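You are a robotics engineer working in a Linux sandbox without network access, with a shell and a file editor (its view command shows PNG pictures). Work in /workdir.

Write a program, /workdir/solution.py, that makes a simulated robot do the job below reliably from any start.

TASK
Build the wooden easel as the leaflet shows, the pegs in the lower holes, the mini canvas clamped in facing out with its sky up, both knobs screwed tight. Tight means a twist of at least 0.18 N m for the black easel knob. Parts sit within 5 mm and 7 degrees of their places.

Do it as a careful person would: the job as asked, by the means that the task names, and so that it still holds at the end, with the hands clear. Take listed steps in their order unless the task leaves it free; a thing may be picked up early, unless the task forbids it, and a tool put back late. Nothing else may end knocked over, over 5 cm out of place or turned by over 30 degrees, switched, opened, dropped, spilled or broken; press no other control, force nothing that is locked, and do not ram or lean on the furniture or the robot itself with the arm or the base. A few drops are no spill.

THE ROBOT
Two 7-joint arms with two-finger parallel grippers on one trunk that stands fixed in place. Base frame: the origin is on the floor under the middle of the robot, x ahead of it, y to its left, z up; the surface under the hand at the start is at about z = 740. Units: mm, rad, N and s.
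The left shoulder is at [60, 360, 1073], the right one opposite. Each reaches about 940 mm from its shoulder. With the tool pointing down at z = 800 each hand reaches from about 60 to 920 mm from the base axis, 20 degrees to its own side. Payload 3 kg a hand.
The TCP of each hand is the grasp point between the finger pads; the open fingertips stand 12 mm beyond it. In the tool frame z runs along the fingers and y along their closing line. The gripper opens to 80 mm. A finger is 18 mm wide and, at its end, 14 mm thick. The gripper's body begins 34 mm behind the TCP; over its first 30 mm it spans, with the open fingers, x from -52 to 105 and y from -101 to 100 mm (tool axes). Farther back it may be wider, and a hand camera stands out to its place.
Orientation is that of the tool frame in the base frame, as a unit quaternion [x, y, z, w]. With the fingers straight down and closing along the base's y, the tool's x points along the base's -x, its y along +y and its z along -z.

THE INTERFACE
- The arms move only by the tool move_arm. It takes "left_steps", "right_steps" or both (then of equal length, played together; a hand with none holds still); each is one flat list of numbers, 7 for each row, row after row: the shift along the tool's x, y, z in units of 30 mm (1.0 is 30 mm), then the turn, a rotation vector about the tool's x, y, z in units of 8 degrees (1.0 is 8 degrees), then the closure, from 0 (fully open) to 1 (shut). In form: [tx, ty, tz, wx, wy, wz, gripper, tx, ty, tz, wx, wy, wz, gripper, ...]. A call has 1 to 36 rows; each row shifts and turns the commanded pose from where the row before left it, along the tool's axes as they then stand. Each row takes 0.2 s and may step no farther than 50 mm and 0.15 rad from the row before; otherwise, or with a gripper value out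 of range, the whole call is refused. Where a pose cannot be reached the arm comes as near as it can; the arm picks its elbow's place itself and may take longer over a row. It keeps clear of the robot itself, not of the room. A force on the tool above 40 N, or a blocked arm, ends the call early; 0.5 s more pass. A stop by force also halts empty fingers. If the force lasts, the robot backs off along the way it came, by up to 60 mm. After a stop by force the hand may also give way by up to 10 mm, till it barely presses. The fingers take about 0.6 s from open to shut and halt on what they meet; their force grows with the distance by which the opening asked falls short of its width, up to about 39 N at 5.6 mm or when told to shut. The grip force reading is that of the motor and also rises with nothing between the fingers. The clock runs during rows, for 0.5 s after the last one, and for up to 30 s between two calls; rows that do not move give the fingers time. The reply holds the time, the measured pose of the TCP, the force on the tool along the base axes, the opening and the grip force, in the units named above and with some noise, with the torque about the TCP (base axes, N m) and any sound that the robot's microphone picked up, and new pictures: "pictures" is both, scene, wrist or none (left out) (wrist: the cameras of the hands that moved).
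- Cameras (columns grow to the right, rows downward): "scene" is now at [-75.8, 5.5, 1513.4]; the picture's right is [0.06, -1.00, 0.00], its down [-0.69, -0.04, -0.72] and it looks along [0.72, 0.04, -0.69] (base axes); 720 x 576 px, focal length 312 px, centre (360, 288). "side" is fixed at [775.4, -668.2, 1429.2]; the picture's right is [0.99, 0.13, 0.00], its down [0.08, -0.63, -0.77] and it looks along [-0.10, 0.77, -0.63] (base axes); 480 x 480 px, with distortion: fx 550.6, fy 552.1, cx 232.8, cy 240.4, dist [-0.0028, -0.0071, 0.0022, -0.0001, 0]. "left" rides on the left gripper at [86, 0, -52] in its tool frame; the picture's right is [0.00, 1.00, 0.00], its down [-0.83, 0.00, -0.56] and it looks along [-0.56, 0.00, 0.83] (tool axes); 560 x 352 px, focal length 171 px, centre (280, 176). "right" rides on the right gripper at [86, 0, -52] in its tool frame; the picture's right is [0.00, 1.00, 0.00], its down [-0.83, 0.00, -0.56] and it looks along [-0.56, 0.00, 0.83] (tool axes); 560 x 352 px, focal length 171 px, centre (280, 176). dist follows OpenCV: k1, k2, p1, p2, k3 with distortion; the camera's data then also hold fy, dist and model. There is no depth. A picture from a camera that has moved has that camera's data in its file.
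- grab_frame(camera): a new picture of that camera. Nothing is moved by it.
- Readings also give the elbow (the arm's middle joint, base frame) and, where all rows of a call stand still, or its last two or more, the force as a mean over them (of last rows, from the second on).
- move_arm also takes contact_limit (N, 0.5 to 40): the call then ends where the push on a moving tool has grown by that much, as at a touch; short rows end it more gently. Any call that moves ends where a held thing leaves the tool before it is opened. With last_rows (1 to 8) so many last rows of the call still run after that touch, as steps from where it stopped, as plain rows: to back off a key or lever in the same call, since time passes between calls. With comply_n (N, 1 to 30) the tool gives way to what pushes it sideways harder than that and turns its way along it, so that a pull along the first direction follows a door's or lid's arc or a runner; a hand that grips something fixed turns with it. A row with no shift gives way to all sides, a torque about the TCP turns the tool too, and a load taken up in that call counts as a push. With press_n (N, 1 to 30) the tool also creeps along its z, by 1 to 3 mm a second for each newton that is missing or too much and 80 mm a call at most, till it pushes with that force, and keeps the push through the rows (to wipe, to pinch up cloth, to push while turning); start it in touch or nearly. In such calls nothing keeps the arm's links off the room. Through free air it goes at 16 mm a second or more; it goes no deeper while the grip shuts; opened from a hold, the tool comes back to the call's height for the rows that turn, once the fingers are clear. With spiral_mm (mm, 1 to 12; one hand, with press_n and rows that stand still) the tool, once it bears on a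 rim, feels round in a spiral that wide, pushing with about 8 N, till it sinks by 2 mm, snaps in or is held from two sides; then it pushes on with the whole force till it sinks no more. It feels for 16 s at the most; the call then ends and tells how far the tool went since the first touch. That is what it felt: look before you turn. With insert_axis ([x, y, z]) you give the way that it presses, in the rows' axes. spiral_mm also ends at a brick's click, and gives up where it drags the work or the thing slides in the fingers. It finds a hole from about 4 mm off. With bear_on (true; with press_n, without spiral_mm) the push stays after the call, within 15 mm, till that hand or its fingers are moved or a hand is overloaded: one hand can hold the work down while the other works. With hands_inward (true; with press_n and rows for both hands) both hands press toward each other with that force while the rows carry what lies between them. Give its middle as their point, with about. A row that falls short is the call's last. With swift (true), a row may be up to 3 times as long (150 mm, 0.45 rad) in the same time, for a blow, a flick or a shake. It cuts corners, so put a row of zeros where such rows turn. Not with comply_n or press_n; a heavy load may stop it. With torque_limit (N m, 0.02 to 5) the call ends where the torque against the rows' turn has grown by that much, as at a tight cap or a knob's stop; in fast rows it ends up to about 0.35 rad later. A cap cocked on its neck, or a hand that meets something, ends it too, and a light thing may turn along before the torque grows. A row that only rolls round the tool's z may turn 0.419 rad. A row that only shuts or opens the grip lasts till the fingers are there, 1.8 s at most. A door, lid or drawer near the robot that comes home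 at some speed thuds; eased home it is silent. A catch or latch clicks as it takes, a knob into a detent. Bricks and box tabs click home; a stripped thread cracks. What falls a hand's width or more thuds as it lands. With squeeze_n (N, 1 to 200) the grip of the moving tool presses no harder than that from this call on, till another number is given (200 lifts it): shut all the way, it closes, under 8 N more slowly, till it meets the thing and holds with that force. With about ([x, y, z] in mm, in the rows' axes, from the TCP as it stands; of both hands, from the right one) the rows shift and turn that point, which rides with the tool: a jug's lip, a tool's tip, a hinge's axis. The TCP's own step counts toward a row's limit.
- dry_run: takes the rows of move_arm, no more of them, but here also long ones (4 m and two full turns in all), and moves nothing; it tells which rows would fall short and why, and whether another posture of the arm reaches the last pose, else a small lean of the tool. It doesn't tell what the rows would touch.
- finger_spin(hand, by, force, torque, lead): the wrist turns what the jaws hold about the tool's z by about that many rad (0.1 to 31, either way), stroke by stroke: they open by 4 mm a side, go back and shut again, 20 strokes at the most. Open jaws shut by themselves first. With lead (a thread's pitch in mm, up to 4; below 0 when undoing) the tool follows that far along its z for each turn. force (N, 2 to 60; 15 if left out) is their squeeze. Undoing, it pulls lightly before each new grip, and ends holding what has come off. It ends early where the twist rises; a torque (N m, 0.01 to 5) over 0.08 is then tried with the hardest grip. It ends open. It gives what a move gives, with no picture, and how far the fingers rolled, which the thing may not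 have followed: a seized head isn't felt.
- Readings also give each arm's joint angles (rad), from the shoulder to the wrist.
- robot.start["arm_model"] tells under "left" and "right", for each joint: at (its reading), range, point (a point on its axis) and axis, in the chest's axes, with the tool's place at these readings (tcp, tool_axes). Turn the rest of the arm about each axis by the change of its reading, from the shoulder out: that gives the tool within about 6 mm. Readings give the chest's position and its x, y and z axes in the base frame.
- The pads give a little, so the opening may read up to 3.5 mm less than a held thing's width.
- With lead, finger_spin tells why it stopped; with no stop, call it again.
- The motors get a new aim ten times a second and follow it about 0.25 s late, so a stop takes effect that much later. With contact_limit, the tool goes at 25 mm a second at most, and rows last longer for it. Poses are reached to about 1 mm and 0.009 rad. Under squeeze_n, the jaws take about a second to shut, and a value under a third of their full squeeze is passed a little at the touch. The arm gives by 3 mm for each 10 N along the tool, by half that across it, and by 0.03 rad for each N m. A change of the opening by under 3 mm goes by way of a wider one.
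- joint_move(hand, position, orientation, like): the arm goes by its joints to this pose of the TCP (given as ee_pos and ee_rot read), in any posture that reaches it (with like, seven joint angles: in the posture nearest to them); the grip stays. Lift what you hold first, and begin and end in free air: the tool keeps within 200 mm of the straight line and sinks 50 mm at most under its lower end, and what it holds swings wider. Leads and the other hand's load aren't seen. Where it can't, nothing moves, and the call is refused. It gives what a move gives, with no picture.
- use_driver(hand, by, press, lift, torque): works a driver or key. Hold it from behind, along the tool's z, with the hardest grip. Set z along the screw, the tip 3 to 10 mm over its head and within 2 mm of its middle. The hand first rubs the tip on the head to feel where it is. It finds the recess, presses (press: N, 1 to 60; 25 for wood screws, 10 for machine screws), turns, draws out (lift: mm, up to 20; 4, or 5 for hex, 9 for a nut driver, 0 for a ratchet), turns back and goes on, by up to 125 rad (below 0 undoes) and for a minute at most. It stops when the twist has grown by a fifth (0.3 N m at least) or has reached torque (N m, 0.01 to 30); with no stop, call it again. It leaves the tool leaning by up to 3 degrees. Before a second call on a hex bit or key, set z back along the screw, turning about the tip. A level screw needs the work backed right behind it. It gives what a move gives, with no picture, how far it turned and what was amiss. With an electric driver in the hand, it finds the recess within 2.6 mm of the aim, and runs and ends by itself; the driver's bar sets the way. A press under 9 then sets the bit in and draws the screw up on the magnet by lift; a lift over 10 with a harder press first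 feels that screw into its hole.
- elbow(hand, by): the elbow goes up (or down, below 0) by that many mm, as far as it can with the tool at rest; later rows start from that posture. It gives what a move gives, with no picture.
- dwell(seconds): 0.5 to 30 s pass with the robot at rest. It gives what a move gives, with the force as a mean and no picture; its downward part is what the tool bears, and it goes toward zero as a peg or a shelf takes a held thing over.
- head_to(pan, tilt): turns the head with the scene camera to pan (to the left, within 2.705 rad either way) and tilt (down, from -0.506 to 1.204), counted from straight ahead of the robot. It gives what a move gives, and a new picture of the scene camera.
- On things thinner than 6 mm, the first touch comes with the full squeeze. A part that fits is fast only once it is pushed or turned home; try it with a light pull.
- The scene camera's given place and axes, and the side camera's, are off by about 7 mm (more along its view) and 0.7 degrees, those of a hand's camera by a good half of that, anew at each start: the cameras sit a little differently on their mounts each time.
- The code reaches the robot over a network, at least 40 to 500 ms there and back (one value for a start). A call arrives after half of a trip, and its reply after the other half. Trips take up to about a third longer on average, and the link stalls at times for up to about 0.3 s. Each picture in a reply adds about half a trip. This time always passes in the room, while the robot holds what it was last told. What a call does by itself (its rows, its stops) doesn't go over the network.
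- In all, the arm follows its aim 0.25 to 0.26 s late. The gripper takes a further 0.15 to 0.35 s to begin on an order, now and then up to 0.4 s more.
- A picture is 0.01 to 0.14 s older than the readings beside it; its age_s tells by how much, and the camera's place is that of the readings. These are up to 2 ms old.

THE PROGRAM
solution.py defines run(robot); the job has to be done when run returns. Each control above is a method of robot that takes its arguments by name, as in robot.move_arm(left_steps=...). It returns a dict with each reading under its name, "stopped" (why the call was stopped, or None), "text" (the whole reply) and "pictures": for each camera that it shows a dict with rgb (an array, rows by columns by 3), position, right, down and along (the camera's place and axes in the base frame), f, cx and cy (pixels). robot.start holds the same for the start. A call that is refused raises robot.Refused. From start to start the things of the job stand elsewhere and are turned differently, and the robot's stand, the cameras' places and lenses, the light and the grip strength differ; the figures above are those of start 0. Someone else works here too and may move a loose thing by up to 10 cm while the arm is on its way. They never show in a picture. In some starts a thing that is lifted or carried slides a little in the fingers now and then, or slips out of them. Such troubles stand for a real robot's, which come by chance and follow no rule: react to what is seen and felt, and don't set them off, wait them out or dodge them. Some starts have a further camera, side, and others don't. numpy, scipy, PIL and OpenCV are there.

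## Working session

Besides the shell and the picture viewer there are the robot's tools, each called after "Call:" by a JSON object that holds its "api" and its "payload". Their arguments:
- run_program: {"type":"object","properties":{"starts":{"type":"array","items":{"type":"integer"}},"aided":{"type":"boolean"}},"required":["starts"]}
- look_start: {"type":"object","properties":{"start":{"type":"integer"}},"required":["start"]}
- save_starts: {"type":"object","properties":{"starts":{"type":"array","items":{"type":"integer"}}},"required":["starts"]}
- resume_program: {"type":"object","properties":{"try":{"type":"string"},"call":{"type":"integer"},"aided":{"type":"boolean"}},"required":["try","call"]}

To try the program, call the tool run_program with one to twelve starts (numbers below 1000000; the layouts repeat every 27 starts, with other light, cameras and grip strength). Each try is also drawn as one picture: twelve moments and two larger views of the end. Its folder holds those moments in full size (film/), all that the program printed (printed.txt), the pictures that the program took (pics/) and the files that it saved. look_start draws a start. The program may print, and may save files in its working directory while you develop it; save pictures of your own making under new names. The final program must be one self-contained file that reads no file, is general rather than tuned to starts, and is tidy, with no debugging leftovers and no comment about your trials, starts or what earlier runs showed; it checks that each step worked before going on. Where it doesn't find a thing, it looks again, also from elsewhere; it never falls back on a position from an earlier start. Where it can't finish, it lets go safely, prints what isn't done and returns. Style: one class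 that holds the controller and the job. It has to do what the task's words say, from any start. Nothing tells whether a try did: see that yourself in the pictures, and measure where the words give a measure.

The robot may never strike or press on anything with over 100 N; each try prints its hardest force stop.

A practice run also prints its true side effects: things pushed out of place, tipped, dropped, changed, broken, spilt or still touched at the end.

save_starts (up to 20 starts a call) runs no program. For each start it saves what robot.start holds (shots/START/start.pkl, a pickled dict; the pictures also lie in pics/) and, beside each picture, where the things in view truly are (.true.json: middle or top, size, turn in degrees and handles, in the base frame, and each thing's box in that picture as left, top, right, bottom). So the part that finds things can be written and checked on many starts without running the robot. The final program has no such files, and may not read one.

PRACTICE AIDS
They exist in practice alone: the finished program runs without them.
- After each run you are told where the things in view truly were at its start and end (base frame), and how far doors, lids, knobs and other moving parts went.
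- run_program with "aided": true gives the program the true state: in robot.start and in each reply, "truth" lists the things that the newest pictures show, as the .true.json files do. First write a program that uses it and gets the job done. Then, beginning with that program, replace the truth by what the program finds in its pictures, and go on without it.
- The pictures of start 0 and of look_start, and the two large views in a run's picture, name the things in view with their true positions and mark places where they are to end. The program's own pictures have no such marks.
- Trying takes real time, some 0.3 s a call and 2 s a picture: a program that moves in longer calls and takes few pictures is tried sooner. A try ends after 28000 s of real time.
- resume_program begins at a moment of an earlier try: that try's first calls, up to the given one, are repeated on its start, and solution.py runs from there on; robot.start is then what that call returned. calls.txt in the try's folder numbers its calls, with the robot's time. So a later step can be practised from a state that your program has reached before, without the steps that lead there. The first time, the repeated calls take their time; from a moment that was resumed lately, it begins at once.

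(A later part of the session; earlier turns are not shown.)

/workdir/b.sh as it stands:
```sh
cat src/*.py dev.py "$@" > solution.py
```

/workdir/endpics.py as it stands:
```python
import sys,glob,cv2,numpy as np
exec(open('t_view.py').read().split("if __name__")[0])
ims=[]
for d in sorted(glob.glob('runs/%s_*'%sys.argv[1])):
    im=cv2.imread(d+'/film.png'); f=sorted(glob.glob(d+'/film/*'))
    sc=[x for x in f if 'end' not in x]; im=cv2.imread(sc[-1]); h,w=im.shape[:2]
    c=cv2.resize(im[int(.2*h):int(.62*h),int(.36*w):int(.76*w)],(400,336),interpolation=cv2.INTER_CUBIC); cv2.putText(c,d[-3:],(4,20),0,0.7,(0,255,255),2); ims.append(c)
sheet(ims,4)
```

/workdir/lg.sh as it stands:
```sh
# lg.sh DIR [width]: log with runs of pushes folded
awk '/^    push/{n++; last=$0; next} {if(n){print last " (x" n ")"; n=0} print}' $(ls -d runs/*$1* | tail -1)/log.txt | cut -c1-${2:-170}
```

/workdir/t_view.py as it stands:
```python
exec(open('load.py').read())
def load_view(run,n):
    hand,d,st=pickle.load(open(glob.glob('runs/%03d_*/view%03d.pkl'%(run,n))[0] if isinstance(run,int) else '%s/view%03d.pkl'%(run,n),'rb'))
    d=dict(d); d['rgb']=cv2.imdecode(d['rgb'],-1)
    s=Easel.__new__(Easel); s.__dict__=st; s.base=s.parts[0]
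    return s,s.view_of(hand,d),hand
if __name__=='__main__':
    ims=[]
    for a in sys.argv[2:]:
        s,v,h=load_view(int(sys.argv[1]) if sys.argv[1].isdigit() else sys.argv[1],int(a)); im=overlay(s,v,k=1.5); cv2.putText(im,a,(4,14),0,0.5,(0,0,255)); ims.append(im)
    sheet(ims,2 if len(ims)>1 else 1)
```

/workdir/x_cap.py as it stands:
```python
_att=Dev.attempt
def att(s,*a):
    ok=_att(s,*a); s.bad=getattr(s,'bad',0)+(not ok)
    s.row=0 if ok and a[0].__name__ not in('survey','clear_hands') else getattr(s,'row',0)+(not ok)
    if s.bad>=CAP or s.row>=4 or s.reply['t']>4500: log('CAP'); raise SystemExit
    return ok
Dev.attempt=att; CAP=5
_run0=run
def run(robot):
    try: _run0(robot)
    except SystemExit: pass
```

View /workdir/v/a.png

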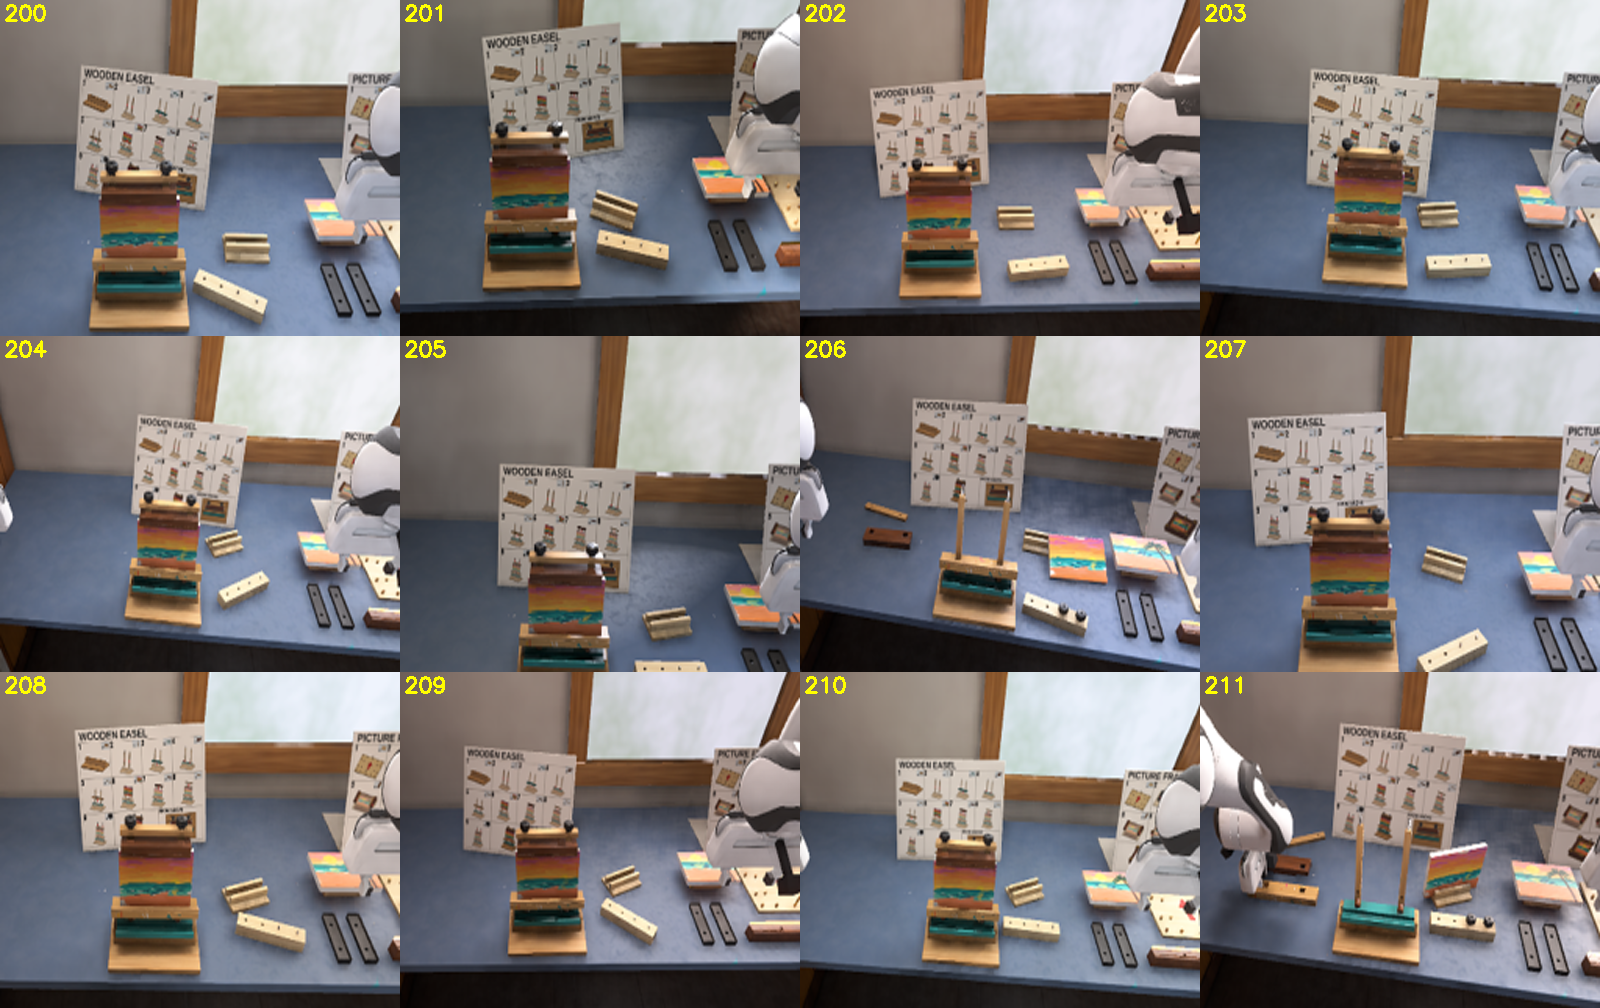

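```bash
cd /workdir; export OMP_NUM_THREADS=1 OPENBLAS_NUM_THREADS=1; sed -i 's/CAP=5/CAP=7/' x_cap.py; timeout 200 python t_plan.py 24 | cut -c1-200; sh b.sh x_log.py x_cap.py
```

```text
24 ok cpu 31 t 768 short 0 room 0.02 uprL0>660,580,83 uprL0>660,520,0 basL35>610,-10,-89 uprL0 uprL0 troL0 pegR0 pegR0 ledL0 canR0 claL0 croL20 knoR0 knoR0
```

Call:
{"api": "run_program", "payload": {"starts": [212,213,214,215,216,217,218,219,220,221,222,223], "aided": false}}

```text
start 212: the program ran to its end; ended at 1605 s after 726 calls; force stops 0; side effects: none; picture: runs/043_start212/film.png
truly, at the start (base frame, mm): easel base middle [774.0, -35.0, 770.0], turned -102.0 degrees; easel upright middle [554.0, -21.0, 748.0], turned 90.0 degrees; ledge peg middle [640.0, -189.0, 764.0], turned -39.0 degrees; easel upright middle [621.0, 32.0, 748.0], turned 97.0 degrees; ledge peg middle [806.0, -431.0, 764.0], turned -118.0 degrees; brush trough middle [581.0, 314.0, 747.0], turned 93.0 degrees; canvas ledge middle [683.0, 309.0, 751.0], turned -99.0 degrees; dark canvas clamp middle [819.0, 256.0, 751.0], turned -85.0 degrees; crown rail middle [921.0, 244.0, 746.0], turned 69.0 degrees; mini canvas middle [791.0, -274.0, 815.0], turned -87.0 degrees; black easel knob middle [678.0, -370.0, 782.0], turned -95.0 degrees; black easel knob middle [674.0, -418.0, 782.0], turned -95.0 degrees; fittings block middle [679.0, -350.0, 760.0], turned -95.0 degrees; slotted canvas block middle [791.0, -274.0, 757.0], turned -87.0 degrees; black canvas cradle middle [632.0, -517.0, 748.0], turned -90.0 degrees
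truly, at the end (base frame, mm): easel base middle [610.0, -10.0, 770.0], turned -90.0 degrees; easel upright middle [640.0, -69.0, 895.0], turned 91.0 degrees; ledge peg middle [623.0, 50.0, 829.0], turned 89.0 degrees; easel upright middle [639.0, 50.0, 895.0], turned -90.0 degrees; ledge peg middle [623.0, -69.0, 829.0], turned 118.0 degrees; brush trough middle [607.0, -10.0, 806.0], turned -90.0 degrees; canvas ledge middle [622.0, -10.0, 847.0], turned -90.0 degrees; dark canvas clamp middle [645.0, -10.0, 981.0], turned -90.0 degrees; crown rail middle [659.0, -10.0, 1005.0], turned -89.0 degrees; mini canvas middle [626.0, -12.0, 915.0], turned -90.0 degrees; black easel knob middle [662.0, -69.0, 1021.0], turned -95.0 degrees; black easel knob middle [662.0, 50.0, 1021.0], turned 59.0 degrees; black canvas cradle middle [632.0, -517.0, 748.0], turned -90.0 degrees; fittings block middle [679.0, -350.0, 760.0], turned -95.0 degrees; black canvas cradle middle [632.0, -587.0, 748.0], turned -90.0 degrees
Trouble: the upright is not where it was
Trouble: the upright slipped out of the fingers
The easel is built.

start 213: the program ran to its end; ended at 1324 s after 611 calls; force stops 0; side effects: none; picture: runs/043_start213/film.png
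truly, at the start (base frame, mm): easel base middle [776.0, -20.0, 770.0], turned -68.0 degrees; easel upright middle [556.0, -47.0, 748.0], turned 94.0 degrees; ledge peg middle [624.0, -175.0, 764.0], turned -127.0 degrees; easel upright middle [622.0, 6.0, 748.0], turned 91.0 degrees; ledge peg middle [665.0, -295.0, 764.0], turned 112.0 degrees; brush trough middle [581.0, 287.0, 747.0], turned 95.0 degrees; canvas ledge middle [688.0, 262.0, 751.0], turned -89.0 degrees; dark canvas clamp middle [771.0, 237.0, 751.0], turned -81.0 degrees; crown rail middle [851.0, 301.0, 746.0], turned 99.0 degrees; mini canvas middle [800.0, -300.0, 815.0], turned -74.0 degrees; black easel knob middle [584.0, -313.0, 782.0], turned -107.0 degrees; black easel knob middle [570.0, -359.0, 782.0], turned -107.0 degrees; fittings block middle [590.0, -294.0, 760.0], turned -107.0 degrees; slotted canvas block middle [800.0, -300.0, 757.0], turned -74.0 degrees; black canvas cradle middle [632.0, -517.0, 748.0], turned -90.0 degrees
truly, at the end (base frame, mm): easel base middle [609.0, -10.0, 770.0], turned -90.0 degrees; easel upright middle [637.0, -69.0, 895.0], turned -90.0 degrees; ledge peg middle [621.0, -69.0, 829.0], turned -65.0 degrees; easel upright middle [638.0, 50.0, 895.0], turned -91.0 degrees; ledge peg middle [622.0, 51.0, 829.0], turned -90.0 degrees; brush trough middle [606.0, -10.0, 806.0], turned -90.0 degrees; canvas ledge middle [620.0, -10.0, 847.0], turned -90.0 degrees; dark canvas clamp middle [643.0, -10.0, 981.0], turned -90.0 degrees; crown rail middle [657.0, -10.0, 1005.0], turned 90.0 degrees; mini canvas middle [625.0, -10.0, 915.0], turned -90.0 degrees; black easel knob middle [659.0, -69.0, 1021.0], turned -71.0 degrees; black easel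 knob middle [660.0, 50.0, 1021.0], turned -49.0 degrees; fittings block middle [589.0, -295.0, 760.0], turned -107.0 degrees; black canvas cradle middle [632.0, -517.0, 748.0], turned -90.0 degrees; black canvas cradle middle [632.0, -587.0, 748.0], turned -90.0 degrees
The easel is built.

start 214: the program ran to its end; ended at 1565 s after 615 calls; force stops 0; side effects: none; picture: runs/043_start214/film.png
truly, at the start (base frame, mm): easel base middle [779.0, -23.0, 770.0], turned -105.0 degrees; easel upright middle [567.0, 2.0, 748.0], turned 98.0 degrees; ledge peg middle [698.0, -228.0, 764.0], turned 13.0 degrees; easel upright middle [621.0, 18.0, 748.0], turned 90.0 degrees; ledge peg middle [740.0, -373.0, 764.0], turned -84.0 degrees; brush trough middle [571.0, 321.0, 747.0], turned -81.0 degrees; canvas ledge middle [690.0, 333.0, 751.0], turned -83.0 degrees; dark canvas clamp middle [783.0, 287.0, 751.0], turned -89.0 degrees; crown rail middle [852.0, 308.0, 746.0], turned -93.0 degrees; mini canvas middle [859.0, -313.0, 815.0], turned -100.0 degrees; black easel knob middle [600.0, -327.0, 782.0], turned -66.0 degrees; black easel knob middle [620.0, -371.0, 782.0], turned -66.0 degrees; fittings block middle [592.0, -309.0, 760.0], turned -66.0 degrees; black canvas cradle middle [632.0, -517.0, 748.0], turned -90.0 degrees
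truly, at the end (base frame, mm): easel base middle [610.0, -10.0, 770.0], turned -90.0 degrees; easel upright middle [639.0, 50.0, 895.0], turned -90.0 degrees; ledge peg middle [624.0, -70.0, 829.0], turned 118.0 degrees; easel upright middle [640.0, -70.0, 895.0], turned -90.0 degrees; ledge peg middle [623.0, 50.0, 829.0], turned 91.0 degrees; brush trough middle [608.0, -10.0, 806.0], turned -90.0 degrees; canvas ledge middle [622.0, -10.0, 847.0], turned -90.0 degrees; dark canvas clamp middle [646.0, -10.0, 981.0], turned -90.0 degrees; crown rail middle [659.0, -10.0, 1005.0], turned 91.0 degrees; mini canvas middle [627.0, -9.0, 915.0], turned -90.0 degrees; black easel knob middle [663.0, -69.0, 1021.0], turned -94.0 degrees; black easel knob middle [662.0, 50.0, 1021.0], turned 150.0 degrees; fittings block middle [591.0, -310.0, 760.0], turned -66.0 degrees; black canvas cradle middle [632.0, -517.0, 748.0], turned -90.0 degrees; black canvas cradle middle [632.0, -587.0, 748.0], turned -90.0 degrees
The easel is built.

start 215: the program ran to its end; ended at 1769 s after 857 calls; force stops 0; side effects: none; picture: runs/043_start215/film.png
truly, at the start (base frame, mm): easel base middle [756.0, 5.0, 770.0], turned -90.0 degrees; easel upright middle [577.0, 71.0, 748.0], turned 92.0 degrees; ledge peg middle [880.0, -46.0, 764.0], turned 88.0 degrees; easel upright middle [642.0, 0.0, 748.0], turned 90.0 degrees; ledge peg middle [527.0, 21.0, 764.0], turned 26.0 degrees; brush trough middle [589.0, 326.0, 747.0], turned -85.0 degrees; canvas ledge middle [686.0, 268.0, 751.0], turned -86.0 degrees; dark canvas clamp middle [773.0, 330.0, 751.0], turned -91.0 degrees; crown rail middle [899.0, 173.0, 746.0], turned -88.0 degrees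; mini canvas middle [734.0, -252.0, 815.0], turned -97.0 degrees; black easel knob middle [583.0, -330.0, 782.0], turned -79.0 degrees; black easel knob middle [592.0, -377.0, 782.0], turned -79.0 degrees; fittings block middle [579.0, -310.0, 760.0], turned -79.0 degrees; slotted canvas block middle [734.0, -252.0, 757.0], turned -97.0 degrees; black canvas cradle middle [632.0, -517.0, 748.0], turned -90.0 degrees
truly, at the end (base frame, mm): easel base middle [610.0, -10.0, 770.0], turned -90.0 degrees; easel upright middle [640.0, -70.0, 895.0], turned -90.0 degrees; ledge peg middle [623.0, -71.0, 829.0], turned -66.0 degrees; easel upright middle [641.0, 50.0, 895.0], turned -90.0 degrees; ledge peg middle [624.0, 49.0, 828.0], turned -98.0 degrees; brush trough middle [608.0, -11.0, 806.0], turned -90.0 degrees; canvas ledge middle [622.0, -11.0, 847.0], turned -90.0 degrees; dark canvas clamp middle [646.0, -9.0, 981.0], turned -91.0 degrees; crown rail middle [663.0, 343.0, 752.0], turned -56.0 degrees; mini canvas middle [628.0, 8.0, 915.0], turned -90.0 degrees; black easel knob middle [583.0, -330.0, 782.0], turned -79.0 degrees; black easel knob middle [592.0, -377.0, 782.0], turned -79.0 degrees; fittings block middle [579.0, -310.0, 760.0], turned -79.0 degrees; black canvas cradle middle [632.0, -517.0, 748.0], turned -90.0 degrees; black canvas cradle middle [632.0, -587.0, 748.0], turned -90.0 degrees
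Trouble: the upright slipped out of the fingers
Trouble: the peg is not where it was
Trouble: the canvas is not where it was
Trouble: the canvas slipped out of the fingers
Trouble: no hand gets at the canvas
Trouble: the canvas is not where it was
Trouble: the crown slipped out of the fingers

start 216: the program ran to its end; ended at 1707 s after 741 calls; force stops 0; side effects: none; picture: runs/043_start216/film.png
truly, at the start (base frame, mm): easel base middle [800.0, 64.0, 770.0], turned -90.0 degrees; easel upright middle [559.0, 66.0, 748.0], turned 87.0 degrees; ledge peg middle [731.0, -98.0, 764.0], turned -132.0 degrees; easel upright middle [676.0, 37.0, 748.0], turned 91.0 degrees; ledge peg middle [798.0, -120.0, 764.0], turned -162.0 degrees; brush trough middle [586.0, 340.0, 747.0], turned -89.0 degrees; canvas ledge middle [671.0, 336.0, 751.0], turned -90.0 degrees; dark canvas clamp middle [750.0, 328.0, 751.0], turned 83.0 degrees; crown rail middle [908.0, 277.0, 746.0], turned -53.0 degrees; mini canvas middle [755.0, -250.0, 815.0], turned -110.0 degrees; black easel knob middle [612.0, -234.0, 782.0], turned -64.0 degrees; black easel knob middle [633.0, -277.0, 782.0], turned -64.0 degrees; fittings block middle [604.0, -216.0, 760.0], turned -64.0 degrees; slotted canvas block middle [755.0, -250.0, 757.0], turned -110.0 degrees; black canvas cradle middle [632.0, -467.0, 748.0], turned -90.0 degrees; black canvas cradle middle [632.0, -537.0, 748.0], turned -90.0 degrees
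truly, at the end (base frame, mm): easel base middle [612.0, 19.0, 770.0], turned -89.0 degrees; easel upright middle [641.0, -40.0, 895.0], turned -89.0 degrees; ledge peg middle [623.0, 80.0, 829.0], turned -83.0 degrees; easel upright middle [639.0, 80.0, 895.0], turned -91.0 degrees; ledge peg middle [625.0, -40.0, 828.0], turned 91.0 degrees; brush trough middle [609.0, 19.0, 806.0], turned -89.0 degrees; canvas ledge middle [622.0, 19.0, 847.0], turned -89.0 degrees; dark canvas clamp middle [645.0, 20.0, 981.0], turned -89.0 degrees; crown rail middle [659.0, 21.0, 1006.0], turned -89.0 degrees; mini canvas middle [627.0, 18.0, 915.0], turned -89.0 degrees; black easel knob middle [660.0, 80.0, 1021.0], turned 148.0 degrees; black easel knob middle [662.0, -40.0, 1021.0], turned -56.0 degrees; black canvas cradle middle [632.0, -467.0, 748.0], turned -90.0 degrees; black canvas cradle middle [632.0, -537.0, 748.0], turned -90.0 degrees; fittings block middle [603.0, -216.0, 760.0], turned -65.0 degrees; long molding middle [595.0, -693.0, 757.0], turned -90.0 degrees
Trouble: the upright slipped out of the fingers
The easel is built.

start 217: the program ran to its end; ended at 2129 s after 1027 calls; force stops 0; side effects: none; picture: runs/043_start217/film.png
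truly, at the start (base frame, mm): easel base middle [781.0, -15.0, 770.0], turned -76.0 degrees; easel upright middle [581.0, 3.0, 748.0], turned 95.0 degrees; ledge peg middle [850.0, -177.0, 764.0], turned -3.0 degrees; easel upright middle [639.0, 3.0, 748.0], turned 86.0 degrees; ledge peg middle [691.0, -288.0, 764.0], turned -72.0 degrees; brush trough middle [588.0, 294.0, 747.0], turned 76.0 degrees; canvas ledge middle [690.0, 275.0, 751.0], turned -90.0 degrees; dark canvas clamp middle [772.0, 282.0, 751.0], turned -89.0 degrees; crown rail middle [832.0, 280.0, 746.0], turned -92.0 degrees; mini canvas middle [806.0, -298.0, 815.0], turned -76.0 degrees; black easel knob middle [547.0, -306.0, 782.0], turned -91.0 degrees; black easel knob middle [546.0, -354.0, 782.0], turned -91.0 degrees; fittings block middle [547.0, -286.0, 760.0], turned -91.0 degrees; black canvas cradle middle [632.0, -517.0, 748.0], turned -90.0 degrees; slotted canvas block middle [806.0, -298.0, 757.0], turned -76.0 degrees
truly, at the end (base frame, mm): easel base middle [611.0, -10.0, 770.0], turned -90.0 degrees; easel upright middle [639.0, 50.0, 895.0], turned -91.0 degrees; ledge peg middle [624.0, 50.0, 829.0], turned -65.0 degrees; easel upright middle [640.0, -70.0, 895.0], turned -90.0 degrees; ledge peg middle [624.0, -70.0, 829.0], turned 91.0 degrees; brush trough middle [609.0, -10.0, 806.0], turned -89.0 degrees; canvas ledge middle [622.0, -10.0, 847.0], turned -90.0 degrees; dark canvas clamp middle [645.0, -10.0, 981.0], turned -89.0 degrees; crown rail middle [660.0, -9.0, 1005.0], turned 90.0 degrees; mini canvas middle [627.0, -11.0, 915.0], turned -90.0 degrees; black easel knob middle [662.0, -70.0, 1021.0], turned -89.0 degrees; black easel knob middle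 [661.0, 50.0, 1021.0], turned -50.0 degrees; fittings block middle [548.0, -285.0, 760.0], turned -91.0 degrees; black canvas cradle middle [632.0, -517.0, 748.0], turned -90.0 degrees; black canvas cradle middle [632.0, -587.0, 748.0], turned -90.0 degrees
Trouble: the upright is not where it was
Trouble: the upright slipped out of the fingers
Trouble: the upright slipped out of the fingers
Trouble: the clamp slipped out of the fingers
Trouble: the crown slipped out of the fingers
The easel is built.

start 218: the program ran to its end; ended at 1619 s after 741 calls; force stops 0; side effects: none; picture: runs/043_start218/film.png
truly, at the start (base frame, mm): easel base middle [777.0, -17.0, 770.0], turned -7.0 degrees; easel upright middle [573.0, 68.0, 748.0], turned 88.0 degrees; ledge peg middle [669.0, -202.0, 764.0], turned 76.0 degrees; easel upright middle [620.0, -6.0, 748.0], turned 87.0 degrees; ledge peg middle [836.0, -141.0, 764.0], turned 123.0 degrees; brush trough middle [608.0, 369.0, 747.0], turned -94.0 degrees; canvas ledge middle [695.0, 217.0, 751.0], turned -90.0 degrees; dark canvas clamp middle [784.0, 244.0, 751.0], turned -86.0 degrees; crown rail middle [900.0, 222.0, 746.0], turned -55.0 degrees; mini canvas middle [797.0, -249.0, 815.0], turned -123.0 degrees; black easel knob middle [616.0, -313.0, 782.0], turned -86.0 degrees; black easel knob middle [619.0, -361.0, 782.0], turned -86.0 degrees; fittings block middle [614.0, -293.0, 760.0], turned -86.0 degrees; slotted canvas block middle [797.0, -249.0, 757.0], turned -123.0 degrees
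truly, at the end (base frame, mm): easel base middle [610.0, -41.0, 770.0], turned -90.0 degrees; easel upright middle [637.0, 19.0, 895.0], turned -91.0 degrees; ledge peg middle [622.0, 20.0, 829.0], turned -116.0 degrees; easel upright middle [638.0, -100.0, 895.0], turned -90.0 degrees; ledge peg middle [623.0, -100.0, 828.0], turned -89.0 degrees; brush trough middle [607.0, -41.0, 806.0], turned -90.0 degrees; canvas ledge middle [621.0, -41.0, 847.0], turned -90.0 degrees; dark canvas clamp middle [643.0, -41.0, 981.0], turned -90.0 degrees; crown rail middle [657.0, -41.0, 1006.0], turned -90.0 degrees; mini canvas middle [625.0, -42.0, 915.0], turned -90.0 degrees; black easel knob middle [659.0, -100.0, 1021.0], turned -112.0 degrees; black easel knob middle [658.0, 19.0, 1021.0], turned -81.0 degrees; fittings block middle [614.0, -293.0, 760.0], turned -86.0 degrees; black canvas cradle middle [632.0, -517.0, 748.0], turned -90.0 degrees; black canvas cradle middle [632.0, -587.0, 748.0], turned -90.0 degrees
Trouble: the upright slipped out of the fingers
The easel is built.

start 219: the program ran to its end; ended at 1868 s after 894 calls; force stops 1, the hardest at 40 N; side effects: none; picture: runs/043_start219/film.png
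truly, at the start (base frame, mm): easel base middle [778.0, -4.0, 770.0], turned 77.0 degrees; easel upright middle [576.0, -18.0, 748.0], turned 98.0 degrees; ledge peg middle [548.0, -209.0, 764.0], turned 82.0 degrees; easel upright middle [645.0, -15.0, 748.0], turned 89.0 degrees; ledge peg middle [650.0, -184.0, 764.0], turned -1.0 degrees; brush trough middle [585.0, 405.0, 747.0], turned -75.0 degrees; canvas ledge middle [698.0, 289.0, 751.0], turned -88.0 degrees; dark canvas clamp middle [820.0, 254.0, 751.0], turned -82.0 degrees; crown rail middle [892.0, 276.0, 746.0], turned 91.0 degrees; mini canvas middle [737.0, -315.0, 815.0], turned -63.0 degrees; black easel knob middle [615.0, -323.0, 782.0], turned -84.0 degrees; black easel knob middle [620.0, -371.0, 782.0], turned -84.0 degrees; fittings block middle [613.0, -303.0, 760.0], turned -84.0 degrees; slotted canvas block middle [737.0, -315.0, 757.0], turned -63.0 degrees; black canvas cradle middle [632.0, -517.0, 748.0], turned -90.0 degrees
truly, at the end (base frame, mm): easel base middle [609.0, -8.0, 770.0], turned -90.0 degrees; easel upright middle [639.0, 52.0, 895.0], turned -91.0 degrees; ledge peg middle [623.0, 51.0, 828.0], turned -96.0 degrees; easel upright middle [639.0, -68.0, 895.0], turned 90.0 degrees; ledge peg middle [622.0, -68.0, 829.0], turned 88.0 degrees; brush trough middle [607.0, -8.0, 806.0], turned -90.0 degrees; canvas ledge middle [621.0, -8.0, 847.0], turned -90.0 degrees; dark canvas clamp middle [645.0, -9.0, 981.0], turned -90.0 degrees; crown rail middle [659.0, -8.0, 1005.0], turned -90.0 degrees; mini canvas middle [626.0, -8.0, 915.0], turned -90.0 degrees; black easel knob middle [661.0, -68.0, 1021.0], turned -105.0 degrees; black easel knob middle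 [661.0, 51.0, 1021.0], turned 71.0 degrees; fittings block middle [614.0, -303.0, 760.0], turned -83.0 degrees; black canvas cradle middle [632.0, -517.0, 748.0], turned -90.0 degrees; black canvas cradle middle [632.0, -587.0, 748.0], turned -90.0 degrees
Trouble: the upright is not where it was
Trouble: the upright slipped out of the fingers
Trouble: the upright slipped out of the fingers
Trouble: the upright slipped out of the fingers
The easel is built.

start 220: the program ran to its end; ended at 1216 s after 616 calls; force stops 0; side effects: none; picture: runs/043_start220/film.png
truly, at the start (base frame, mm): easel base middle [754.0, 5.0, 770.0], turned -98.0 degrees; easel upright middle [591.0, 20.0, 748.0], turned 91.0 degrees; ledge peg middle [745.0, -166.0, 764.0], turned -158.0 degrees; easel upright middle [628.0, 0.0, 748.0], turned 90.0 degrees; ledge peg middle [904.0, -90.0, 764.0], turned -46.0 degrees; brush trough middle [589.0, 270.0, 747.0], turned 97.0 degrees; canvas ledge middle [699.0, 293.0, 751.0], turned -86.0 degrees; dark canvas clamp middle [797.0, 282.0, 751.0], turned -83.0 degrees; crown rail middle [904.0, 203.0, 746.0], turned 88.0 degrees; mini canvas middle [864.0, -299.0, 815.0], turned -65.0 degrees; black easel knob middle [649.0, -324.0, 782.0], turned -55.0 degrees; black easel knob middle [676.0, -364.0, 782.0], turned -55.0 degrees; fittings block middle [637.0, -308.0, 760.0], turned -55.0 degrees; black canvas cradle middle [632.0, -517.0, 748.0], turned -90.0 degrees
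truly, at the end (base frame, mm): easel base middle [754.0, 5.0, 770.0], turned -98.0 degrees; easel upright middle [582.0, -6.0, 748.0], turned 91.0 degrees; ledge peg middle [745.0, -166.0, 764.0], turned -158.0 degrees; easel upright middle [638.0, 24.0, 748.0], turned 90.0 degrees; ledge peg middle [904.0, -90.0, 764.0], turned -46.0 degrees; brush trough middle [589.0, 270.0, 747.0], turned 97.0 degrees; canvas ledge middle [699.0, 293.0, 751.0], turned -86.0 degrees; dark canvas clamp middle [797.0, 282.0, 751.0], turned -83.0 degrees; crown rail middle [904.0, 203.0, 746.0], turned 88.0 degrees; mini canvas middle [864.0, -299.0, 815.0], turned -65.0 degrees; black easel knob middle [649.0, -324.0, 782.0], turned -55.0 degrees; black easel knob middle [676.0, -364.0, 782.0], turned -55.0 degrees; black canvas cradle middle [632.0, -517.0, 748.0], turned -90.0 degrees; fittings block middle [637.0, -308.0, 760.0], turned -55.0 degrees; black canvas cradle middle [632.0, -587.0, 748.0], turned -90.0 degrees
Trouble: the base cannot be brought near
Trouble: the base cannot be brought near
Trouble: the base cannot be brought near
Trouble: the base cannot be brought near

start 221: the program ran to its end; ended at 1593 s after 673 calls; force stops 0; side effects: none; picture: runs/043_start221/film.png
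truly, at the start (base frame, mm): easel base middle [794.0, 25.0, 770.0], turned 88.0 degrees; easel upright middle [576.0, 27.0, 748.0], turned 89.0 degrees; ledge peg middle [584.0, -152.0, 764.0], turned -68.0 degrees; easel upright middle [632.0, 12.0, 748.0], turned 91.0 degrees; ledge peg middle [533.0, -88.0, 764.0], turned -13.0 degrees; brush trough middle [592.0, 309.0, 747.0], turned -81.0 degrees; canvas ledge middle [688.0, 286.0, 751.0], turned -92.0 degrees; dark canvas clamp middle [781.0, 300.0, 751.0], turned -82.0 degrees; crown rail middle [883.0, 356.0, 746.0], turned -90.0 degrees; mini canvas middle [786.0, -275.0, 815.0], turned -53.0 degrees; black easel knob middle [650.0, -311.0, 782.0], turned -88.0 degrees; black easel knob middle [652.0, -359.0, 782.0], turned -88.0 degrees; fittings block middle [649.0, -291.0, 760.0], turned -88.0 degrees; slotted canvas block middle [786.0, -275.0, 757.0], turned -53.0 degrees; black canvas cradle middle [632.0, -517.0, 748.0], turned -90.0 degrees
truly, at the end (base frame, mm): easel base middle [609.0, -9.0, 770.0], turned -90.0 degrees; easel upright middle [637.0, 51.0, 895.0], turned -92.0 degrees; ledge peg middle [622.0, 52.0, 828.0], turned 91.0 degrees; easel upright middle [637.0, -68.0, 895.0], turned -90.0 degrees; ledge peg middle [621.0, -68.0, 828.0], turned 111.0 degrees; brush trough middle [607.0, -9.0, 806.0], turned -90.0 degrees; canvas ledge middle [620.0, -9.0, 847.0], turned -90.0 degrees; dark canvas clamp middle [642.0, -9.0, 981.0], turned -90.0 degrees; crown rail middle [656.0, -9.0, 1006.0], turned 90.0 degrees; mini canvas middle [624.0, -10.0, 915.0], turned -90.0 degrees; black easel knob middle [657.0, 51.0, 1022.0], turned 143.0 degrees; black easel knob middle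 [657.0, -68.0, 1022.0], turned -85.0 degrees; black canvas cradle middle [632.0, -517.0, 748.0], turned -90.0 degrees; fittings block middle [649.0, -291.0, 760.0], turned -88.0 degrees; black canvas cradle middle [632.0, -587.0, 748.0], turned -90.0 degrees
The easel is built.

start 222: the program ran to its end; ended at 1573 s after 688 calls; force stops 0; side effects: none; picture: runs/043_start222/film.png
truly, at the start (base frame, mm): easel base middle [795.0, 28.0, 770.0], turned 91.0 degrees; easel upright middle [575.0, 24.0, 748.0], turned 99.0 degrees; ledge peg middle [773.0, -164.0, 764.0], turned -67.0 degrees; easel upright middle [628.0, 0.0, 748.0], turned 90.0 degrees; ledge peg middle [720.0, -134.0, 764.0], turned -174.0 degrees; brush trough middle [617.0, 289.0, 747.0], turned 88.0 degrees; canvas ledge middle [707.0, 285.0, 751.0], turned -91.0 degrees; dark canvas clamp middle [778.0, 270.0, 751.0], turned -90.0 degrees; crown rail middle [858.0, 294.0, 746.0], turned 100.0 degrees; mini canvas middle [795.0, -309.0, 815.0], turned -103.0 degrees; black easel knob middle [625.0, -336.0, 782.0], turned -61.0 degrees; black easel knob middle [649.0, -378.0, 782.0], turned -61.0 degrees; fittings block middle [616.0, -318.0, 760.0], turned -61.0 degrees; slotted canvas block middle [795.0, -309.0, 757.0], turned -103.0 degrees; black canvas cradle middle [632.0, -517.0, 748.0], turned -90.0 degrees; black canvas cradle middle [632.0, -587.0, 748.0], turned -90.0 degrees
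truly, at the end (base frame, mm): easel base middle [610.0, -11.0, 770.0], turned -89.0 degrees; easel upright middle [637.0, 49.0, 895.0], turned -91.0 degrees; ledge peg middle [623.0, -71.0, 828.0], turned 83.0 degrees; easel upright middle [639.0, -71.0, 895.0], turned -90.0 degrees; ledge peg middle [622.0, 49.0, 829.0], turned 64.0 degrees; brush trough middle [607.0, -11.0, 806.0], turned -89.0 degrees; canvas ledge middle [621.0, -11.0, 847.0], turned -89.0 degrees; dark canvas clamp middle [643.0, -11.0, 981.0], turned -89.0 degrees; crown rail middle [657.0, -11.0, 1006.0], turned 91.0 degrees; mini canvas middle [625.0, -12.0, 915.0], turned -89.0 degrees; black easel knob middle [658.0, 49.0, 1021.0], turned 0.0 degrees; black easel knob middle [659.0, -70.0, 1021.0], turned 62.0 degrees; fittings block middle [616.0, -317.0, 760.0], turned -61.0 degrees; black canvas cradle middle [632.0, -517.0, 748.0], turned -90.0 degrees; black canvas cradle middle [632.0, -587.0, 748.0], turned -90.0 degrees
Trouble: the ledge is not where it was
The easel is built.

start 223: the program ran to its end; ended at 1969 s after 832 calls; force stops 0; side effects: none; picture: runs/043_start223/film.png
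truly, at the start (base frame, mm): easel base middle [787.0, -18.0, 770.0], turned 59.0 degrees; easel upright middle [550.0, -63.0, 748.0], turned 93.0 degrees; ledge peg middle [940.0, -242.0, 764.0], turned -116.0 degrees; easel upright middle [607.0, -83.0, 748.0], turned 93.0 degrees; ledge peg middle [680.0, -268.0, 764.0], turned 164.0 degrees; brush trough middle [577.0, 255.0, 747.0], turned -82.0 degrees; canvas ledge middle [690.0, 308.0, 751.0], turned -81.0 degrees; dark canvas clamp middle [786.0, 254.0, 751.0], turned -96.0 degrees; crown rail middle [903.0, 232.0, 746.0], turned -100.0 degrees; mini canvas middle [761.0, -271.0, 815.0], turned -74.0 degrees; black easel knob middle [617.0, -347.0, 782.0], turned -97.0 degrees; black easel knob middle [611.0, -394.0, 782.0], turned -97.0 degrees; fittings block middle [619.0, -327.0, 760.0], turned -97.0 degrees; slotted canvas block middle [761.0, -271.0, 757.0], turned -74.0 degrees; black canvas cradle middle [632.0, -517.0, 748.0], turned -90.0 degrees
truly, at the end (base frame, mm): easel base middle [611.0, -9.0, 770.0], turned -90.0 degrees; easel upright middle [639.0, -68.0, 895.0], turned -90.0 degrees; ledge peg middle [623.0, 52.0, 828.0], turned 84.0 degrees; easel upright middle [639.0, 51.0, 895.0], turned -91.0 degrees; ledge peg middle [623.0, -69.0, 828.0], turned -83.0 degrees; brush trough middle [608.0, -9.0, 806.0], turned -90.0 degrees; canvas ledge middle [622.0, -9.0, 847.0], turned -90.0 degrees; dark canvas clamp middle [644.0, -9.0, 981.0], turned -90.0 degrees; crown rail middle [658.0, -9.0, 1006.0], turned 90.0 degrees; mini canvas middle [626.0, -7.0, 915.0], turned -90.0 degrees; black easel knob middle [660.0, -68.0, 1021.0], turned -125.0 degrees; black easel knob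 middle [660.0, 51.0, 1021.0], turned 118.0 degrees; fittings block middle [619.0, -327.0, 760.0], turned -97.0 degrees; black canvas cradle middle [632.0, -517.0, 748.0], turned -90.0 degrees; black canvas cradle middle [632.0, -587.0, 748.0], turned -90.0 degrees
Trouble: the peg is not where it was
Trouble: the ledge slipped out of the fingers
Trouble: the ledge slipped out of the fingers
The easel is built.
```

```bash
cd /workdir; grep "^TAKE\|TROUBLE" runs/043_start220/log.txt | cut -c1-100 | head -24; echo; sh lg.sh 043_start215 170 | grep -v "^   [a-z]* [0-9.]* " | awk '/canvas/{p=1} p' | cut -c1-150 | head -50; echo; sh lg.sh 043_start219 170 | grep -B4 -A2 "40 N\|force on" | cut -c1-200;  for s in 212 213 214 215 216 217 218 219 221 222 223; do echo "$s $(awk '/^TAKE/{if(k)printf "%s:%d ",k,n; k=substr($4,1,3); n=0} /^    push/{n++} END{printf "%s:%d ",k,n}' runs/043_start$s/log.txt | sed 's/[a-z]*:[0-4] //g')"; done
```

```text
TAKE c44 t65 upright left press20 >628,-15,90
TAKE c58 t117 upright left press20 >632,14,0
TAKE c72 t144 upright left press20 >634,-14,0
TAKE c86 t170 upright left press20 >634,16,0
TAKE c100 t195 upright left press20 >636,-15,0
TAKE c114 t219 upright left press20 >591,4,90
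TAKE c128 t249 upright left press20 >592,35,0
TAKE c142 t280 upright left press20 >592,5,0
TROUBLE c156 the base cannot be brought near @ set_base
TAKE c197 t368 upright left press20 >593,36,0
TAKE c211 t402 upright left press20 >580,9,0
TAKE c225 t432 upright left press20 >625,11,0
TAKE c239 t457 upright left press20 >627,40,0
TAKE c253 t482 upright left press20 >628,8,0
TAKE c267 t507 upright left press20 >630,39,0
TAKE c282 t533 upright left press20 >630,7,0
TAKE c296 t558 upright left press20 >631,38,0
TROUBLE c310 the base cannot be brought near @ set_base
TAKE c352 t642 upright left press20 >619,10,0
TAKE c366 t677 upright left press20 >635,37,0
TAKE c380 t708 upright left press20 >621,10,0
TAKE c394 t737 upright left press20 >638,37,0
TAKE c408 t770 upright left press20 >623,10,0
TAKE c422 t802 upright left press20 >624,40,0

TAKE c191 t430 canvas right firm0 >750,-360,180
  confirm v38 m0.63 d1.4,0.1 ?
  confirm v39 m0.92 d0.8,0.1 ?
  held w15.8 f29 0.3,0.0,-0.3|0.0,0.2,0.0
    push -0.1,-0.5,46.2>-8: -0.7,0.7,0.0 F0.4,0.5,0.1 (x1)
  confirm v40 m0.86 d0.9,0.0 ?
TAKE c214 t489 peg right firm45 >630,-220,135
  confirm v41 m0.00 d- NONE
TROUBLE c218 the peg is not where it was @ gather_pegs>reach_past_canvas>put_aside>relocate>take>take>confirm>confirm
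survey c283 t658 cpu10 views12 room119 -0.9,1.8,-2.1|-0.4,-0.2,0.5 1.4,-0.4,-3.9|0.1,0.0,-0.1
TAKE c283 t658 peg right firm45 >630,-220,135
  confirm v58 m0.48 d0.3,0.0 ?
  held w13.0 f29 -0.5,0.0,0.2|0.0,0.2,0.0
    push -1.2,0.4,45.4>-8: 0.6,-0.8,0.2 F-0.3,-0.3,0.1 (x1)
  confirm v59 m0.47 d0.5,0.7 ?
TAKE c305 t719 canvas right firm0 >780,-60,-90
  confirm v60 m0.94 d0.8,0.0 ?
  confirm v61 m0.94 d0.7,0.0 ?
  held w15.7 f29 -0.0,0.0,-0.8|-0.0,0.0,0.0
    push -0.7,-0.6,46.2>-8: -0.7,-0.5,0.0 F0.6,-0.5,-0.8 (x1)
  confirm v62 m0.96 d0.5,0.0 ?
TAKE c328 t772 peg right firm0 >630,-280,0
  confirm v63 m0.45 d1.3,0.0 ?
  held w13.0 f29 0.5,0.0,0.2|0.0,-0.1,0.0
    push 1.1,-0.5,43.9>-8: 0.9,-0.7,1.4 F-0.2,0.5,-0.6 (x1)
  confirm v64 m0.51 d2.3,0.0 ?
TAKE c351 t822 canvas right firm0 >721,-356,-96
  confirm v65 m0.94 d0.2,0.0 ?
  confirm v66 m0.82 d0.6,0.1 ?
  held w15.8 f29 0.3,0.0,0.2|0.0,0.1,0.0
    push 1.1,-0.0,44.5>-8: 0.5,-0.3,-0.0 F-0.7,-1.2,0.7 (x1)
  confirm v67 m0.37 d- NONE
TROUBLE c372 the canvas is not where it was @ gather_pegs>reach_past_canvas>relocate>set_down>confirm>confirm
survey c415 t933 cpu8 views12 room130 -0.9,1.8,-2.1|-0.4,-0.2,0.5 1.4,-0.4,-3.9|0.1,0.0,-0.1
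TAKE c415 t933 upright left firm0 
  confirm v80 m0.88 d1.1,0.1 ?
  confirm v81 m0.89 d1.6,0.0 ?
  held w15.6 f29 -0.0,0.0,-1.2|-0.0,0.1,-0.0
  inspect v83 m8.1,8.5 base d0.5,0.1 ? upright d-0.2,-0.0,-2.8 ? lean
    plug True -1.9,1.6,-1.3
  inspect v85 m8.5,7.7,7.7 base d0.5,0.1 ? upright d0.2,0.5,0.3 ? lean 0.3,0.5
TAKE c442 t993 upright left firm0 
  confirm v86 m0.86 d0.9,0.1 ?
  confirm v87 m0.88 d0.9,0.0 ?
  held w15.2 f29 -0.0,0.0,0.1|-0.0,-0.1,-0.0
  inspect v89 m8.5,6.5,8.9 base d0.4,0.0 ? upright d0.7,-0.0,-3.4 ? lean 0.4,-0.2
    plug True -1.2,1.0,-1.7
  inspect v91 m8.6,6.8,9.1,9.1 base d0.3,0.0 ? upright d0.2,0.2,-0.4 ? lean 0.6,-0.1 -0.3,0.2
TAKE c474 t1045 trough left firm0 
  confirm v92 m0.93 d0.4,0.0 ?

  confirm v108 m0.65 d2.1,0.0 ?
  held w9.2 f44 0.4,0.0,-0.5|0.0,-0.2,0.0
  inspect v110 m7.4,6.1,6.4,7.3,7.5 base d1.1,0.1 ? ledge d-0.2,0.1,-1.9 ? lean 1.0,-0.3 0.9,0.8
    push -2.1,-0.2,5.6>-5: -1.9,-0.2,-2.8 F0.9,-3.2,1.5 (x2)
   ! c531 stopped in row 1 (left hand): the force on the tool passed its limit at 40 N (the readings are from after the stop); the commanded pose is now the measured one 
  inspect v112 m8.0,6.5,7.2,6.0,7.2 base d0.9,0.1 ? ledge d0.1,0.7,-1.6 ? lean -0.9,-1.9 1.0,-3.0
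TAKE c537 t969 canvas right firm0 
212 
213 
214 
215 peg:7 
216 
217 peg:5 kno:9 
218 
219 kno:6 
221 
222 
223 
```

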